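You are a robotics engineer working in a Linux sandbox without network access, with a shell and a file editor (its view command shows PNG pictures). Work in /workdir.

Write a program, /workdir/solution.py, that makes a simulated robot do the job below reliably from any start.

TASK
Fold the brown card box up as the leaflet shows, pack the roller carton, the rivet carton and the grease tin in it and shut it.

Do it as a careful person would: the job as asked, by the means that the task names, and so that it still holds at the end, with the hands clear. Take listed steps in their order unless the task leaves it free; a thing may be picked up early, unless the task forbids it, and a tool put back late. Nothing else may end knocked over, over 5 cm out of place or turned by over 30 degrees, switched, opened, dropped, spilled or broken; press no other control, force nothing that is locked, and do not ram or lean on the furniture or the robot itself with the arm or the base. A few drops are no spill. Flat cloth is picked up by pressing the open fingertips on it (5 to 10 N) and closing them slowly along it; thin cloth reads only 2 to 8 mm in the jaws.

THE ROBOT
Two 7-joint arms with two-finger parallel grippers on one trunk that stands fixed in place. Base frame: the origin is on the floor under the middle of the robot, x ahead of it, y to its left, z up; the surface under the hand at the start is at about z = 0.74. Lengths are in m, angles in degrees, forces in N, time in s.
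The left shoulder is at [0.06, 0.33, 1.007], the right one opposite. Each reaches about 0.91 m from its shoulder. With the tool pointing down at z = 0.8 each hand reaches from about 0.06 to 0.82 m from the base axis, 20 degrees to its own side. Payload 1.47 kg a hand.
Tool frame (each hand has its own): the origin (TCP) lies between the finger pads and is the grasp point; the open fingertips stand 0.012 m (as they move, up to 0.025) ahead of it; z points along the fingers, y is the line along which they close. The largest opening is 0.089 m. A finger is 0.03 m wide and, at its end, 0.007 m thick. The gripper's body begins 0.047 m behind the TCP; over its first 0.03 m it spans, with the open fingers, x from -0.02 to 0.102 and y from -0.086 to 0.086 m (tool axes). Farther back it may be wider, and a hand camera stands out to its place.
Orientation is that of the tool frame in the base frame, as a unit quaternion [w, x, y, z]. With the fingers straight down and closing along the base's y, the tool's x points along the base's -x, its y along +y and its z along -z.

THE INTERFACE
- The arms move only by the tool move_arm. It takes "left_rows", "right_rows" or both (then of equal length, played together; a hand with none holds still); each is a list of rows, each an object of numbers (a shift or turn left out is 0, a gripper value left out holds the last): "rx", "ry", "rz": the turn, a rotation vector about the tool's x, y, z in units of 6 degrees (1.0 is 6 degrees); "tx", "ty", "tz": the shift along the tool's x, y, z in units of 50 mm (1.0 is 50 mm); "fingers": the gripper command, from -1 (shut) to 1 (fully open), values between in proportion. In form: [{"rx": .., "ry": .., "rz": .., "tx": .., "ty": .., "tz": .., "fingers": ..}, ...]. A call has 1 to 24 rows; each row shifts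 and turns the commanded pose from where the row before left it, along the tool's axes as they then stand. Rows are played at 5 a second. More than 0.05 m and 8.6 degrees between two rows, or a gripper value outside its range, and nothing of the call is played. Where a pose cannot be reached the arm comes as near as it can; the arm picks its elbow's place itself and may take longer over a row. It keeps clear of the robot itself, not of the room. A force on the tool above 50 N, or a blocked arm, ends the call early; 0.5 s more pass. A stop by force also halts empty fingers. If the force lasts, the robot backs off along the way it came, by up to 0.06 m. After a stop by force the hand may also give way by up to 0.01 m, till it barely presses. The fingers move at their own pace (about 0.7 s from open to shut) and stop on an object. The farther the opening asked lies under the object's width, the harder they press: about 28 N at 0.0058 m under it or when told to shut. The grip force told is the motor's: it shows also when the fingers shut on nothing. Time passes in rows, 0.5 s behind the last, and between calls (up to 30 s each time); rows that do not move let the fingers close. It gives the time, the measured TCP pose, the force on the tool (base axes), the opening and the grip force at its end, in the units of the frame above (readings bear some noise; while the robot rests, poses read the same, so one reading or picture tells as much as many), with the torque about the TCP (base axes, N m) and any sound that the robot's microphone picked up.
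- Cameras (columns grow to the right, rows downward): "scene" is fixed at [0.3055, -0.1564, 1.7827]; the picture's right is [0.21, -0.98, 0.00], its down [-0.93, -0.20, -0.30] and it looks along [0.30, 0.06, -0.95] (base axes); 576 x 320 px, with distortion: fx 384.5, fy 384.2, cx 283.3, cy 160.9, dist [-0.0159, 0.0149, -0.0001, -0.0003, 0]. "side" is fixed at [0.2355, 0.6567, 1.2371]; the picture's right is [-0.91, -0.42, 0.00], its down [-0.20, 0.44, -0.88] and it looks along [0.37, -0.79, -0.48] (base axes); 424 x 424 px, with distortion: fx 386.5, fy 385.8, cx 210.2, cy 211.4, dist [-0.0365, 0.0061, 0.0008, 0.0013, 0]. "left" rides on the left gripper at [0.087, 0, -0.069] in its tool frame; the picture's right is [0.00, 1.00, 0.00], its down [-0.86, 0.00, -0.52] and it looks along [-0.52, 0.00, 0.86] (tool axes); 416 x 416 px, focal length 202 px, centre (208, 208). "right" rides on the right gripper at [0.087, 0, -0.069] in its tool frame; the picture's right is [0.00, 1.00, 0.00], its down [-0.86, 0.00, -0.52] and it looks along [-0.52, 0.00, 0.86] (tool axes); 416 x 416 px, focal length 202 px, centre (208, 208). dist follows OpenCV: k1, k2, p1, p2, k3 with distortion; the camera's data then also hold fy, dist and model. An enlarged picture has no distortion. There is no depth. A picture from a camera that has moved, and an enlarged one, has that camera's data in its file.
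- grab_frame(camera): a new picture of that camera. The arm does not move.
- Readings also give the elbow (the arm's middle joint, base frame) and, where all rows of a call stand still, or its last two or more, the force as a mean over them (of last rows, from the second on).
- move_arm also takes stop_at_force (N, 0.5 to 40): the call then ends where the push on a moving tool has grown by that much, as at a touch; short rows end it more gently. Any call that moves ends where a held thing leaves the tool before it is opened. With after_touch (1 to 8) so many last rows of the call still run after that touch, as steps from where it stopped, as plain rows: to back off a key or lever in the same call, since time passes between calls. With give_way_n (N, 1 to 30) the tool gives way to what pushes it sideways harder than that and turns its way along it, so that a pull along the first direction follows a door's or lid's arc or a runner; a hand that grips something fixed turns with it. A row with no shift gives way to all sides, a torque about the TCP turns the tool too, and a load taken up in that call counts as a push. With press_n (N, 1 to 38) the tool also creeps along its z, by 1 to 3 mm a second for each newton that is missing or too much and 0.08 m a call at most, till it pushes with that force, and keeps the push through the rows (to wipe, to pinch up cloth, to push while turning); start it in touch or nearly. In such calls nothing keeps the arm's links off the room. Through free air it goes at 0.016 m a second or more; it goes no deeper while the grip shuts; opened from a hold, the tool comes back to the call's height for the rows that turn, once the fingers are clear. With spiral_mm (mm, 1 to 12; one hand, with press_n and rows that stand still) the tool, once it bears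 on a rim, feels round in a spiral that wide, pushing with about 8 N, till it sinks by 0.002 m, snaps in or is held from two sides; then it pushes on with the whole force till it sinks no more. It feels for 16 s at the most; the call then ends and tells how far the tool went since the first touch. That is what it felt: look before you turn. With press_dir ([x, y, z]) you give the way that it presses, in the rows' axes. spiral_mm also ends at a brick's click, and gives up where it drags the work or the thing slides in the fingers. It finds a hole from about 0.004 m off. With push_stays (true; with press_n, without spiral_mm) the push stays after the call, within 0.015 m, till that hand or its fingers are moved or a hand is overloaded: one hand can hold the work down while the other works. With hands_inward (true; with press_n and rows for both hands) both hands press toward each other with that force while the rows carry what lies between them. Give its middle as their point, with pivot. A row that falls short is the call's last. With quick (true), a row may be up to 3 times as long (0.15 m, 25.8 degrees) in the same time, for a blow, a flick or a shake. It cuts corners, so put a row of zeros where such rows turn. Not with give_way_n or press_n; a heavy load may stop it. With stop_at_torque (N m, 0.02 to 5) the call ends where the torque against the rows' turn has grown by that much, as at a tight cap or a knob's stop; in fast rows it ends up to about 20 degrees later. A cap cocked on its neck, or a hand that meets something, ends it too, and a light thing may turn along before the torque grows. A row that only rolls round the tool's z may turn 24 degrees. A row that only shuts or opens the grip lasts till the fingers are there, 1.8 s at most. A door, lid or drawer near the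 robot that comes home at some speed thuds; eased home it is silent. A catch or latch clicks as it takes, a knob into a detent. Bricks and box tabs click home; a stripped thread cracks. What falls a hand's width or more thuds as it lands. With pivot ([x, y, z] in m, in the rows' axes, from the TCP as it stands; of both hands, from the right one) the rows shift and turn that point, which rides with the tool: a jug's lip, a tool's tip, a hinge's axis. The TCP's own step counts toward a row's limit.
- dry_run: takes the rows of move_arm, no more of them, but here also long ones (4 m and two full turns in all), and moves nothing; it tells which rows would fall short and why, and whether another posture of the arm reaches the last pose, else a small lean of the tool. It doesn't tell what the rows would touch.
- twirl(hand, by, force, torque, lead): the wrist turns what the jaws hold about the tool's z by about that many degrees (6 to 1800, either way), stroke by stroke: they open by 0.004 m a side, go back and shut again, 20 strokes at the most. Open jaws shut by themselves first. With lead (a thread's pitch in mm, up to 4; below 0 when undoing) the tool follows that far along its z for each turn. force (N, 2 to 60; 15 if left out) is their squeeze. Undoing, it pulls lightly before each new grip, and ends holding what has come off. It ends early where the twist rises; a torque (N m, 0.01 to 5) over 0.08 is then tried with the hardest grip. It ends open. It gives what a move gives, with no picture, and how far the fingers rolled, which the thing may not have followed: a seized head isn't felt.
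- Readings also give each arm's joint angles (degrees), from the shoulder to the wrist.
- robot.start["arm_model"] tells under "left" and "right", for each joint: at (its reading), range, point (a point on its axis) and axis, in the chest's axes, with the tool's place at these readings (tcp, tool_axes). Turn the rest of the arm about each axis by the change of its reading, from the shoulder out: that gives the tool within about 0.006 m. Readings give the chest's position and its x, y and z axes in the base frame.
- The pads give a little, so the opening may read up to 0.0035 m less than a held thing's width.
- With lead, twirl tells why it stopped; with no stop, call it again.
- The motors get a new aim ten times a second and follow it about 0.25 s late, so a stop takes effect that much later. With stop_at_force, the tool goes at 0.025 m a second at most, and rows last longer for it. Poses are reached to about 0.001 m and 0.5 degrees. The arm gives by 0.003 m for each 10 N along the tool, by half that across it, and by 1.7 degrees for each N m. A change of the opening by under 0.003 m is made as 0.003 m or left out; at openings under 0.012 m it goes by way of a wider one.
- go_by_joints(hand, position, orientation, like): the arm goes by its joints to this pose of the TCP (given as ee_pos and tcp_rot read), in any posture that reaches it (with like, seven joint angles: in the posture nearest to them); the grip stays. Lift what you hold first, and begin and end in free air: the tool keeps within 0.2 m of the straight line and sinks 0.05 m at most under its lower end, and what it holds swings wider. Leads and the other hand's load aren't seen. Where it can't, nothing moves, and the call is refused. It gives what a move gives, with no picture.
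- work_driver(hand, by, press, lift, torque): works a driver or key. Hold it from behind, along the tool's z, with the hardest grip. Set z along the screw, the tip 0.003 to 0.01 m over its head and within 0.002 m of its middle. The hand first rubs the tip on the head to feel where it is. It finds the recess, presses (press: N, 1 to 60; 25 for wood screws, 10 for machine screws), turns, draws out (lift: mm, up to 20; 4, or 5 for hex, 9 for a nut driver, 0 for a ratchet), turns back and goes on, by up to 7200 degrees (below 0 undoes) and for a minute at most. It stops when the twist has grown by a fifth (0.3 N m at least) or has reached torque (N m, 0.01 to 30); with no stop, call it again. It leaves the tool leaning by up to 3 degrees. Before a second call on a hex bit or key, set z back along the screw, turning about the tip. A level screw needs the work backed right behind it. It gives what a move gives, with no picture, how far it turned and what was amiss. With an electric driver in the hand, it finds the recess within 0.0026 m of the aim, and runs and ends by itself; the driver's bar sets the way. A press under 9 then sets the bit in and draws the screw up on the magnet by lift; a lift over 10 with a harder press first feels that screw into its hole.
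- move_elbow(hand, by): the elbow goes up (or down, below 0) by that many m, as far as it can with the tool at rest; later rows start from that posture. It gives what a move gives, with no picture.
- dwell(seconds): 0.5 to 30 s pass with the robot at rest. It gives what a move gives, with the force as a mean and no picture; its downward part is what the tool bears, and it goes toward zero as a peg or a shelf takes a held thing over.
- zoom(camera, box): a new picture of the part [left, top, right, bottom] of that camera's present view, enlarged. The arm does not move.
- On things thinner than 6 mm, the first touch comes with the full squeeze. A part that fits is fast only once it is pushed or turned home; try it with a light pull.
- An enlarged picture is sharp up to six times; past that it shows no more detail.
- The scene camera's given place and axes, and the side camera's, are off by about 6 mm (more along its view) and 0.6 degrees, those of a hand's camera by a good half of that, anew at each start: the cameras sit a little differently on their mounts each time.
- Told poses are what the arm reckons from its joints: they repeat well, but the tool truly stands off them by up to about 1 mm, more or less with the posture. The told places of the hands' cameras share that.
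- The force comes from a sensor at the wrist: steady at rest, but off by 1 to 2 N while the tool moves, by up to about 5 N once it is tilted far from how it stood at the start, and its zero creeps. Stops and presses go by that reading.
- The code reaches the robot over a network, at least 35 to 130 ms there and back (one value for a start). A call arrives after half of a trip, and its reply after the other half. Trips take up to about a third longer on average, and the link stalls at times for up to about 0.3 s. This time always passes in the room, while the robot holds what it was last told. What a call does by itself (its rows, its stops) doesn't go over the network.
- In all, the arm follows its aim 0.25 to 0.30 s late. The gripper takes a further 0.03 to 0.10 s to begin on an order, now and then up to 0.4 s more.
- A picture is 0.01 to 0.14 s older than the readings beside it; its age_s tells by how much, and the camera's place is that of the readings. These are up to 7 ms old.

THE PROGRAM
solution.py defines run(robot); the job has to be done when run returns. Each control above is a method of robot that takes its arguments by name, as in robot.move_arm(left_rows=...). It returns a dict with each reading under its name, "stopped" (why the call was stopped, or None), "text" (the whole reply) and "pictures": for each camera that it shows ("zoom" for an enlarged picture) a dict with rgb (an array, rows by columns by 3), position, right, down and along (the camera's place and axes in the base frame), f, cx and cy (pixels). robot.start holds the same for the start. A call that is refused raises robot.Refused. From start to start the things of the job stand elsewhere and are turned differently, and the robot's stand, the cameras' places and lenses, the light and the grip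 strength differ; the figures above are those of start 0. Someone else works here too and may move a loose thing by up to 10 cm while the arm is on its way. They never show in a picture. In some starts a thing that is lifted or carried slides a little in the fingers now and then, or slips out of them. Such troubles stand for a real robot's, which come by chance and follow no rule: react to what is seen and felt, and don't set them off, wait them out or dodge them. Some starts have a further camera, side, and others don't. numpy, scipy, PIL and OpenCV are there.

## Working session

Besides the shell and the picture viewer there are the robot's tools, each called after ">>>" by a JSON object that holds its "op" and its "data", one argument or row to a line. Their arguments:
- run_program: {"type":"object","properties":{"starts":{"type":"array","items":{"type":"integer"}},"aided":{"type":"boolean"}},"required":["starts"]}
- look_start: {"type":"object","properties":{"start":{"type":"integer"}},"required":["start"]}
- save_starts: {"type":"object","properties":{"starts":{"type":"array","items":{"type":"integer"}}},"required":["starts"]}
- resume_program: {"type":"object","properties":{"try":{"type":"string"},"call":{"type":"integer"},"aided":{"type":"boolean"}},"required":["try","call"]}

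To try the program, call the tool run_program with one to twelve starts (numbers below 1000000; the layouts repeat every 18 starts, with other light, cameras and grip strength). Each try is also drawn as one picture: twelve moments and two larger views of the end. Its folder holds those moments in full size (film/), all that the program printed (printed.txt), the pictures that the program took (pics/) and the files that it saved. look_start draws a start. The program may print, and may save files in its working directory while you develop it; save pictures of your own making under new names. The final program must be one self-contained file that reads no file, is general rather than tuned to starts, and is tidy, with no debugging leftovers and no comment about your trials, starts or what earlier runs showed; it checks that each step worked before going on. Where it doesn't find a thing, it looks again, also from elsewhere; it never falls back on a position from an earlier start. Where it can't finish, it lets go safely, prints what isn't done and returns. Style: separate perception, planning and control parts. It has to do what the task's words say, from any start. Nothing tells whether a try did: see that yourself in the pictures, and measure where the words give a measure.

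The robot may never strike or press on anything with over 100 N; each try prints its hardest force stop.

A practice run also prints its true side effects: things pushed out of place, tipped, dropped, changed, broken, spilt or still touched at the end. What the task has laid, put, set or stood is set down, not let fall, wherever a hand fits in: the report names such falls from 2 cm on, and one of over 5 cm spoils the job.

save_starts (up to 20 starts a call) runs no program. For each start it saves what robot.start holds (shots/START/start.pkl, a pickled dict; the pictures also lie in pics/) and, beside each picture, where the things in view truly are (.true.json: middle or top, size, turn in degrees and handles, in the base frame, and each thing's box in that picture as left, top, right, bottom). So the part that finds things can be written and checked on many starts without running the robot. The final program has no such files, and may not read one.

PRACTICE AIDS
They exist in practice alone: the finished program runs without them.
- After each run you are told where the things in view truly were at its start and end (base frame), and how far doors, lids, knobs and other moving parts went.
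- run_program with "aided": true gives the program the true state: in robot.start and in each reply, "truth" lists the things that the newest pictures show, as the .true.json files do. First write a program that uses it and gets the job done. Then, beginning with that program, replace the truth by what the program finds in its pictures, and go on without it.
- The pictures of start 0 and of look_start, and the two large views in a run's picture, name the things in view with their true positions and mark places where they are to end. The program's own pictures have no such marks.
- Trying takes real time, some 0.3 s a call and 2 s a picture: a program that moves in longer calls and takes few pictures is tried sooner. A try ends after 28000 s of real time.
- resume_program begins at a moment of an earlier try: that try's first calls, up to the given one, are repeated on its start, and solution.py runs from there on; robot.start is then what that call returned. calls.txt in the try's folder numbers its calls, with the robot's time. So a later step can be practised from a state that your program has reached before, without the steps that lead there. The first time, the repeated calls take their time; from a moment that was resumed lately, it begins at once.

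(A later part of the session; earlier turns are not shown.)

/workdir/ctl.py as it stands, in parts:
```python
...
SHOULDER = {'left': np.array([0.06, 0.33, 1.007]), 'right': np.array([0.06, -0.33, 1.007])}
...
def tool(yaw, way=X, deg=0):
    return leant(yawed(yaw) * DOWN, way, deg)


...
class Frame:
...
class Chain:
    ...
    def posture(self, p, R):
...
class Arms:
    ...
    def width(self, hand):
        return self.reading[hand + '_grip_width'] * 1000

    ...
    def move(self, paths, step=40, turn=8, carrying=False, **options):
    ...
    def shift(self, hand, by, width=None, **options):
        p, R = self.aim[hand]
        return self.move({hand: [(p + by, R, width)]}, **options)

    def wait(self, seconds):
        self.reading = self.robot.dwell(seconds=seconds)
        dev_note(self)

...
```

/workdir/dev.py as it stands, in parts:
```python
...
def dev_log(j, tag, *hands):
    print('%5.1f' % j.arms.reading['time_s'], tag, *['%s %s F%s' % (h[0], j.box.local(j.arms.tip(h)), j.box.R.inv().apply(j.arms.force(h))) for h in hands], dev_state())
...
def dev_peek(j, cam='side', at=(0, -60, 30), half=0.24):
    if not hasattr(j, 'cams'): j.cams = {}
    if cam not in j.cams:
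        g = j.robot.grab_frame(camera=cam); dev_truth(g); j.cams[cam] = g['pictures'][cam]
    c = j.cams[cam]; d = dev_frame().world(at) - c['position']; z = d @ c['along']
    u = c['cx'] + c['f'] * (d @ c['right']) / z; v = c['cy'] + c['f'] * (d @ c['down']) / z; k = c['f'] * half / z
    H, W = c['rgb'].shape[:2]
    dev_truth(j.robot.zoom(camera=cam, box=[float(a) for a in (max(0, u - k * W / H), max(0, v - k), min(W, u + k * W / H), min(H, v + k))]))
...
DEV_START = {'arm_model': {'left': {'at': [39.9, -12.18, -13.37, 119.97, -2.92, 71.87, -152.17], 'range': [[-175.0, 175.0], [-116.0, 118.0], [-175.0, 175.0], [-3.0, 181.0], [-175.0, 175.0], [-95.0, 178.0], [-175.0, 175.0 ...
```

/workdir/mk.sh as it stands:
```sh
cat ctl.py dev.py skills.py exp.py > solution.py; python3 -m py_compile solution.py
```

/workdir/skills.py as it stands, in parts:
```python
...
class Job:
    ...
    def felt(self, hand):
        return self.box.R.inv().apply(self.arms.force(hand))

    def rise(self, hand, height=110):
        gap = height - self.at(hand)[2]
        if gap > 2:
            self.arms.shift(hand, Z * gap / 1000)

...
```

```bash
cd /workdir
cat > v/ik2.py <<'E'
import sys; sys.path.insert(0,'.')
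exec(open('ctl.py').read()); exec(open('dev.py').read())
C={h:Chain(DEV_START,h) for h in SHOULDER}
for bx,by in ((0.5,-0.15),(0.54,-0.15),(0.5,0.05),(0.54,0.05)):
    B=Frame(bx,by,0); print(bx,by)
    for n,h,t,R in [('up','left',(0,88,20),tool(180)),('t20','left',(20,88,20),tool(180,-X,20)),('t42','left',(45,88,20),tool(180,-X,42)),('t42f','left',(-45,88,20),tool(0,X,42))]:
        p,RR,_=B.pose(t,R); q,m=C[h].posture(p,RR); print('  %-6s'%n,q.round(),'%.1f'%m)
E
python3 v/ik2.py; cat > exp.py <<'E'
def run(robot):
    j=Job(robot); hand='left'
    def pose(tilt, w, z):
        return j.box.pose((tilt, 88.6, z), tool(180, -X, tilt), w)
    j.arms.move({hand: [pose(0, 14, 20)] * 2 + [pose(a, 14, 20 + a / 4) for a in range(6, 43, 6)]}, step=8); dev_log(j, 'tilt w%.1f' % j.arms.width(hand), hand)
    dev_peek(j, at=(0, 70, 50), half=0.13)
    for z in (24, 20, 16, 12, 8, 4):
        j.arms.move({hand: [pose(42, 14, z)]}, step=3); dev_log(j, 'z%d w%.1f' % (z, j.arms.width(hand)), hand)
        if j.felt(hand)[2] > 24: break
    dev_peek(j, at=(0, 70, 50), half=0.13)
    j.arms.shift(hand, 0 * Z, 0); dev_log(j, 'shut w%.1f' % j.arms.width(hand), hand)
    j.arms.shift(hand, -0.004 * Z, 0); dev_log(j, 'more w%.1f' % j.arms.width(hand), hand)
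    j.arms.wait(3)
    j.arms.shift(hand, 0 * Z, 30); dev_log(j, 'open w%.1f' % j.arms.width(hand), hand)
    j.rise(hand); dev_peek(j, at=(0, 70, 50), half=0.13); dev_log(j, 'front', hand)
E
sh mk.sh
```

```text
0.5 -0.15
  up     [42. 36.  0. 98.  0. 46. 42.] 0.0
  t20    [ 53.  32. -10. 111. -21.  24.  63.] 0.0
  t42    [ 61.  35. -19. 112. -77.  20. 119.] 0.0
  t42f   [  31.   67.    6.   47.   17.  101. -147.] 0.0
0.54 -0.15
  up     [39. 41.  0. 89.  0. 50. 39.] 0.0
  t20    [ 49.  36.  -9. 104. -18.  26.  58.] 0.0
  t42    [ 81.  48. -45. 112. -29.   3.  83.] 0.0
  t42f   [  27.   81.   22.   23.    3.  110. -142.] 13.3
0.5 0.05
  up     [ 24.  19.   0. 126.   0.  35.  24.] 0.0
  t20    [ 37.  17. -15. 139. -28.   8.  50.] 0.0
  t42    [ 50.  29. -11. 143.  42. -32.  -2.] 0.0
  t42f   [  16.   44.    3.   87.   11.   89. -165.] 0.0
0.54 0.05
  up     [ 22.  24.   0. 117.   0.  38.  22.] 0.0
  t20    [ 34.  21. -12. 131. -19.  10.  41.] 0.0
  t42    [ 49.  33. -15. 136.  39. -28.  -2.] 0.0
  t42f   [  15.   52.    3.   73.   10.   95. -165.] 0.0
```

>>> {"op": "resume_program", "data": {
  "try": "032_start0",
  "call": 167,
  "aided": true
}}

```text
start 0: the program ran to its end; ended at 377 s after 17 calls; force stops 0; side effects: kitbox is still touched; picture: runs/034_start0/film.png
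truly, at the start (base frame, m): brown card box middle [0.591, -0.059, 0.741], turned -176.0 degrees; roller carton middle [0.48, 0.193, 0.75], turned 129.0 degrees; brown card box inside top [0.591, -0.061, 0.743], turned -176.0 degrees; rivet carton middle [0.772, 0.164, 0.748], turned 171.0 degrees; grease tin middle [0.692, -0.465, 0.748], turned -8.0 degrees; brown card box right back ear middle [0.487, -0.185, 0.741], turned to 0.0 degrees (shut 90.0, open 0.0); brown card box right front ear middle [0.469, 0.05, 0.741], turned to -0.0 degrees (shut 90.0, open 0.0); brown card box inner wall middle [0.577, 0.118, 0.741], turned to -0.0 degrees (shut 90.0, open 0.0); brown card box right side middle [0.478, -0.068, 0.741], turned to 0.0 degrees (shut 90.0, open 0.0); brown card box wall top middle [0.58, 0.089, 0.741], turned to -0.0 degrees (shut 90.0, open 0.0); brown card box front wall middle [0.582, 0.059, 0.741], turned to -0.0 degrees (shut 90.0, open 0.0); brown card box right lid wing middle [0.506, -0.301, 0.741], turned to 0.0 degrees (shut 90.0, open 0.0); brown card box back wall middle [0.599, -0.177, 0.741], turned to -0.0 degrees (shut 90.0, open 0.0); brown card box lid middle [0.608, -0.29, 0.741], turned to 0.0 degrees (shut 90.0, open 0.0); brown card box left front ear middle [0.695, 0.066, 0.741], turned to -0.0 degrees (shut 90.0, open 0.0); brown card box left back ear middle [0.712, -0.168, 0.741], turned to 0.0 degrees (shut 90.0, open 0.0)
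truly, at the end (base frame, m): brown card box middle [0.529, -0.073, 0.741], turned 180.0 degrees; roller carton middle [0.48, 0.193, 0.75], turned 129.0 degrees; brown card box inside top [0.529, -0.074, 0.743], turned 180.0 degrees; rivet carton middle [0.772, 0.164, 0.748], turned 171.0 degrees; grease tin middle [0.692, -0.465, 0.748], turned -8.0 degrees; brown card box left back ear middle [0.586, -0.161, 0.767], turned to 89.8 degrees (shut 90.0, open 0.0); brown card box inner wall middle [0.53, 0.027, 0.794], turned to 90.1 degrees (shut 90.0, open 0.0); brown card box back wall middle [0.529, -0.191, 0.741], turned to 0.0 degrees (shut 90.0, open 0.0); brown card box right back ear middle [0.472, -0.161, 0.767], turned to 88.4 degrees (shut 90.0, open 0.0); brown card box wall top middle [0.53, 0.052, 0.787], turned to 30.0 degrees (shut 90.0, open 0.0); brown card box front wall middle [0.53, 0.035, 0.763], turned to 52.1 degrees (shut 90.0, open 0.0); brown card box left front ear middle [0.586, 0.016, 0.767], turned to 88.8 degrees (shut 90.0, open 0.0); brown card box left side middle [0.615, -0.073, 0.768], turned to 91.0 degrees (shut 90.0, open 0.0); brown card box right side middle [0.443, -0.072, 0.768], turned to 91.3 degrees (shut 90.0, open 0.0); brown card box right front ear middle [0.473, 0.016, 0.767], turned to 89.1 degrees (shut 90.0, open 0.0); brown card box lid middle [0.529, -0.304, 0.741], turned to -0.0 degrees (shut 90.0, open 0.0)
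truly, parts that move: brown card box right back ear turns from 90 (shut) to 0 (open) degrees: 0 at the start, 0 to 88.6 on the way, 88.4 at the end; brown card box right front ear turns from 90 (shut) to 0 (open) degrees: -0 at the start, -0 to 90.1 on the way, 89.1 at the end; brown card box inner wall turns from 90 (shut) to 0 (open) degrees: -0 at the start, -0 to 127.6 on the way, 90.1 at the end; brown card box right side turns from 90 (shut) to 0 (open) degrees: 0 at the start, 0 to 91.5 on the way, 91.3 at the end; brown card box wall top turns from 90 (shut) to 0 (open) degrees: -0 at the start, -0 to 59.7 on the way, 30 at the end; brown card box front wall turns from 90 (shut) to 0 (open) degrees: -0 at the start, -0 to 90.6 on the way, 52.1 at the end; brown card box right lid wing turns from 90 (shut) to 0 (open) degrees: 0 at the start, 0 to 0 on the way, 0 at the end; brown card box back wall turns from 90 (shut) to 0 (open) degrees: -0 at the start, -0.4 to 0.3 on the way, 0 at the end
359.1 tilt w15.6 l [38.8 88.1 28. ] F[-5.6  0.9  1.4] box 527 -74 1 y-2 t0 near91 far91 nfe90 ffe90 nbe88 fbe90 fw90 wt42 iw128
361.0 z24 w15.1 l [41.7 88.6 24.6] F[-1.8 -0.3  4. ] box 527 -74 1 y-2 t0 near91 far91 nfe90 ffe90 nbe88 fbe90 fw90 wt45 iw126
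362.0 z20 w14.8 l [42.1 88.6 21.5] F[-0.5 -0.6  5.1] box 527 -74 1 y-2 t0 near91 far91 nfe90 ffe90 nbe88 fbe90 fw90 wt46 iw126
   >> 363.6 stopped in row 2 (left hand): the held thing left the tool; the commanded pose is now the measured one
363.6 z16 w15.1 l [42.5 88.5 18.7] F[ 0.4 -0.   0.3] box 527 -74 2 y-2 t0 near91 far91 nfe90 ffe90 nbe88 fbe90 fw90 wt47 iw125
364.8 z12 w14.8 l [43.  88.8 18.5] F[-4.4  3.2 13.2] box 527 -74 1 y-2 t0 near91 far91 nfe90 ffe90 nbe88 fbe90 fw90 wt48 iw124
365.9 z8 w14.8 l [42.9 88.7 17.9] F[-6.4  4.5 19.6] box 527 -74 1 y-2 t0 near91 far91 nfe90 ffe90 nbe88 fbe90 fw90 wt49 iw124
366.9 z4 w14.5 l [42.8 88.7 17.2] F[-8.8  6.1 27. ] box 527 -74 1 y-2 t0 near91 far91 nfe90 ffe90 nbe88 fbe90 fw90 wt51 iw122
368.6 shut w12.8 l [43.1 90.2 16.4] F[-7.2  5.8 24.7] box 527 -74 2 y-2 t0 near91 far91 nfe90 ffe90 nbe88 fbe90 fw90 wt54 iw123
369.5 more w12.8 l [43.3 90.3 16.3] F[-8.1  6.6 33.9] box 528 -74 2 y-2 t0 near92 far91 nfe90 ffe90 nbe88 fbe90 fw90 wt56 iw122
375.5 open w30.4 l [41.8 90.7 17.7] F[-0.3  1.1  3. ] box 530 -75 1 y0 t0 near91 far91 nfe90 ffe90 nbe88 fbe90 fw90 wt45 iw121
376.9 front l [42.1 88.6 92.6] F[0.1 0.6 0.4] box 529 -73 1 y0 t0 near91 far91 nfe89 ffe89 nbe88 fbe90 fw52 wt30 iw90
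```

```bash
cd /workdir; ls; wc -l *.py
```

```text
__pycache__
ctl.py
dev.py
exp.py
fitc.py
geo.py
lay.py
mk.sh
mont.py
old
ortho.py
pics
runs
shots
show.py
skills.py
solution.py
start0
table.py
v
  209 ctl.py
   40 dev.py
   15 exp.py
   22 fitc.py
   16 geo.py
   27 lay.py
   13 mont.py
   24 ortho.py
   15 show.py
  203 skills.py
  467 solution.py
   18 table.py
 1069 total
```

```bash
cd /workdir; cat ctl.py
```

```text
import re

import cv2
import numpy as np
from scipy.optimize import least_squares
from scipy.spatial.transform import Rotation as Rot

TABLE_Z = 0.74
X, Y, Z = np.eye(3)
DOWN = Rot.from_matrix(np.diag([-1., 1, -1]))
SHOULDER = {'left': np.array([0.06, 0.33, 1.007]), 'right': np.array([0.06, -0.33, 1.007])}
SIGN = {'left': 1, 'right': -1}
OTHER = {'left': 'right', 'right': 'left'}
OPEN = 88.9
FINGERS = np.array([(a * x, b * y, z) for x, y, z in ((12.5, 6, 0), (15.5, 6, -4), (8, 12.5, -10)) for a in (1, -1) for b in (1, -1)])


class Trouble(Exception):
    pass


def vec(*a):
    return np.array(a, float)


def unit(a):
    return a / np.linalg.norm(a)


def sind(a):
    return np.sin(np.radians(a))


def cosd(a):
    return np.cos(np.radians(a))


def wrap(a, period=360):
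    return (a + period / 2) % period - period / 2


def yawed(deg):
    return Rot.from_euler('z', deg, degrees=True)


def leant(R, way, deg):
    return Rot.from_rotvec(np.cross(Z, way) * np.radians(deg)) * R


def tool(yaw, way=X, deg=0):
    return leant(yawed(yaw) * DOWN, way, deg)


def tip_ahead(width):
    swing = 35.465 - (OPEN - width) / 2
    return np.sqrt(55 ** 2 - swing ** 2) - 29.9


def lowest(R):
    return R.apply(FINGERS)[:, 2].min()


class Frame:
    def __init__(self, x, y, yaw):
        self.origin, self.yaw, self.R = vec(x, y, TABLE_Z), yaw, yawed(yaw)

    def world(self, p):
        return self.origin + self.R.apply(np.asarray(p, float)) / 1000

    def local(self, p):
        return self.R.inv().apply(p - self.origin) * 1000

    def pose(self, tip, R, width=0.0, across=0.0):
        return self.world(np.asarray(tip, float) - R.apply([0, across, tip_ahead(width)])), self.R * R, width


class Chain:
    def __init__(self, start, hand):
        model, self.sign = start['arm_model'][hand], SIGN[hand]
        chest, place = np.array(start['chest axes']).T, np.array(start['chest position'])
        self.at, self.range = np.array(model['at']), np.array(model['range'])
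        self.axes, self.points = np.array(model['axis']) @ chest.T, np.array(model['point']) @ chest.T + place
        self.tcp, self.tool = chest @ model['tcp'] + place, chest @ np.array(model['tool_axes']).T

    def forward(self, joints):
        p, R = self.tcp, self.tool
        turns = Rot.from_rotvec(self.axes * np.radians(joints - self.at)[:, None]).as_matrix()
        for turn, point in zip(turns[::-1], self.points[::-1]):
            p, R = point + turn @ (p - point), turn @ R
        return p, Rot.from_matrix(R)

    def posture(self, p, R):
        def miss(joints):
            q, Q = self.forward(joints)
            return np.r_[(q - p) * 1000, np.degrees((Q * R.inv()).as_rotvec()) * 4, joints[2] * 0.03, joints[4] * 0.02]
        out, x = p - self.points[0], R.apply(-X)
        azimuth, yaw = np.degrees(np.arctan2(out[1], out[0])), np.degrees(np.arctan2(x[1], x[0]))
        low, high = self.range[:, 0] + 6, self.range[:, 1] - 6
        seed = vec(-self.sign * azimuth, 30, 0, 110, 0, 40, wrap(self.sign * (yaw - azimuth) - 180))
        fit = least_squares(miss, np.clip(seed, low + 1, high - 1), bounds=(low, high), max_nfev=40)
        return fit.x, np.linalg.norm(fit.fun[:6])


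class Arms:
    def __init__(self, robot, start):
        self.robot, self.reading, self.aim = robot, robot.start, {}
        self.chains = {hand: Chain(start, hand) for hand in SHOULDER}
        self.elbow_y = 0
        for hand in SHOULDER:
            self.sync(hand)

    def pose(self, hand):
        w, x, y, z = self.reading[hand + '_tcp_rot']
        return np.array(self.reading[hand + '_ee_pos']), Rot.from_quat([x, y, z, w])

    def sync(self, hand):
        self.aim[hand] = self.pose(hand)

    def force(self, hand):
        return np.array(self.reading[hand + '_contact_force'])

    def width(self, hand):
        return self.reading[hand + '_grip_width'] * 1000

    def tip(self, hand, across=0.0):
        p, R = self.pose(hand)
        return p + R.apply([0, across, tip_ahead(self.width(hand))]) / 1000

    def give(self, hand, force):
        out = SHOULDER[hand] - self.pose(hand)[0]
        reach = np.hypot(*out[:2])
        u = vec(*out[:2], 0) / reach
        axes = np.array([u, np.cross(Z, u), Z])
        soft = np.array([[0.42, 0, -0.29], [0, 1.75 * reach, 0], [-0.29, 0, 1.27 * reach]]) / 1000
        return axes.T @ soft @ axes @ force

    def _rows(self, hand, poses):
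        (p0, R0), rows = self.aim[hand], []
        for p, R, width in poses:
            shift, turn = R0.inv().apply(p - p0) / 0.05, np.degrees((R0.inv() * R).as_rotvec()) / 6
            row = dict(zip(('tx', 'ty', 'tz', 'rx', 'ry', 'rz'), map(float, (*shift, *turn))))
            if width is not None:
                row['fingers'] = float(np.clip(2 * width / OPEN - 1, -1, 1))
            rows.append(row)
            p0, R0 = p, R
        return rows

    def _divide(self, paths, step, turn):
        at, out = {h: self.aim[h] for h in paths}, {h: [] for h in paths}
        for i in range(max(map(len, paths.values()))):
            to = {h: path[min(i, len(path) - 1)] for h, path in paths.items()}
            spin = {h: (at[h][1].inv() * to[h][1]).as_rotvec() for h in paths}
            n = max(max(np.linalg.norm(to[h][0] - at[h][0]) * 1000 / step, np.degrees(np.linalg.norm(spin[h])) / turn) for h in paths)
            n = max(1, int(np.ceil(n - 1e-6)))
            for h in paths:
                p, R = at[h]
                out[h] += [(p + (to[h][0] - p) * k / n, R * Rot.from_rotvec(spin[h] * k / n), to[h][2]) for k in range(1, n + 1)]
                at[h] = to[h][:2]
        return out

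    def move(self, paths, step=40, turn=8, carrying=False, **options):
        paths = self._divide(paths, step, turn)
        while len(next(iter(paths.values()))):
            part = {h: path[:24] for h, path in paths.items()}
            self.reading = self.robot.move_arm(**{h + '_rows': self._rows(h, part[h]) for h in part}, **options)
            dev_note(self)
            stopped, text = self.reading['stopped'], self.reading['text']
            for h in part:
                self.aim[h] = part[h][-1][:2]
                if stopped or 'press_n' in options or h + ' hand out of reach' in text:
                    self.sync(h)
            row = re.search(r'stopped in row (\d+)', text)
            if stopped and (carrying or not row or 'left the tool' not in text):
                return stopped
            paths = {h: path[int(row[1]) if stopped else 24:] for h, path in paths.items()}
            if stopped and len(next(iter(paths.values()))):
                paths = self._divide(paths, step, turn)
        return None

    def travel(self, hand, p, R, width=None):
        if width is not None and abs(width - self.width(hand)) > 3:
            self.shift(hand, 0 * Z, width)
        joints, miss = self.chains[hand].posture(p, R)
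        x, y, z, w = R.as_quat()
        try:
            self.reading = self.robot.go_by_joints(hand=hand, position=list(map(float, p)), orientation=[w, x, y, z], like=list(map(float, joints)))
            dev_note(self); dev_travel(self, hand, joints, miss)
            self.sync(hand)
        except self.robot.Refused as e:
            print('REFUSED', e)
            self.roll_to(hand, R)
            self.move({hand: [(p, R, None)]})

    def shift(self, hand, by, width=None, **options):
        p, R = self.aim[hand]
        return self.move({hand: [(p + by, R, width)]}, **options)

    def wait(self, seconds):
        self.reading = self.robot.dwell(seconds=seconds)
        dev_note(self)

    def roll_to(self, hand, R):
        p, R0 = self.aim[hand]
        x = R0.inv().apply(R.apply(X))
        roll, joint = np.degrees(np.arctan2(x[1], x[0])), self.reading[hand + '_joint angles'][6]
        roll = min((roll, roll - 360, roll + 360), key=lambda r: abs(joint - SIGN[hand] * r))
        if abs(roll) > 30:
            n = int(np.ceil(abs(roll) / 23))
            self.move({hand: [(p, R0 * yawed(roll * k / n), None) for k in range(1, n + 1)]}, turn=24)
```

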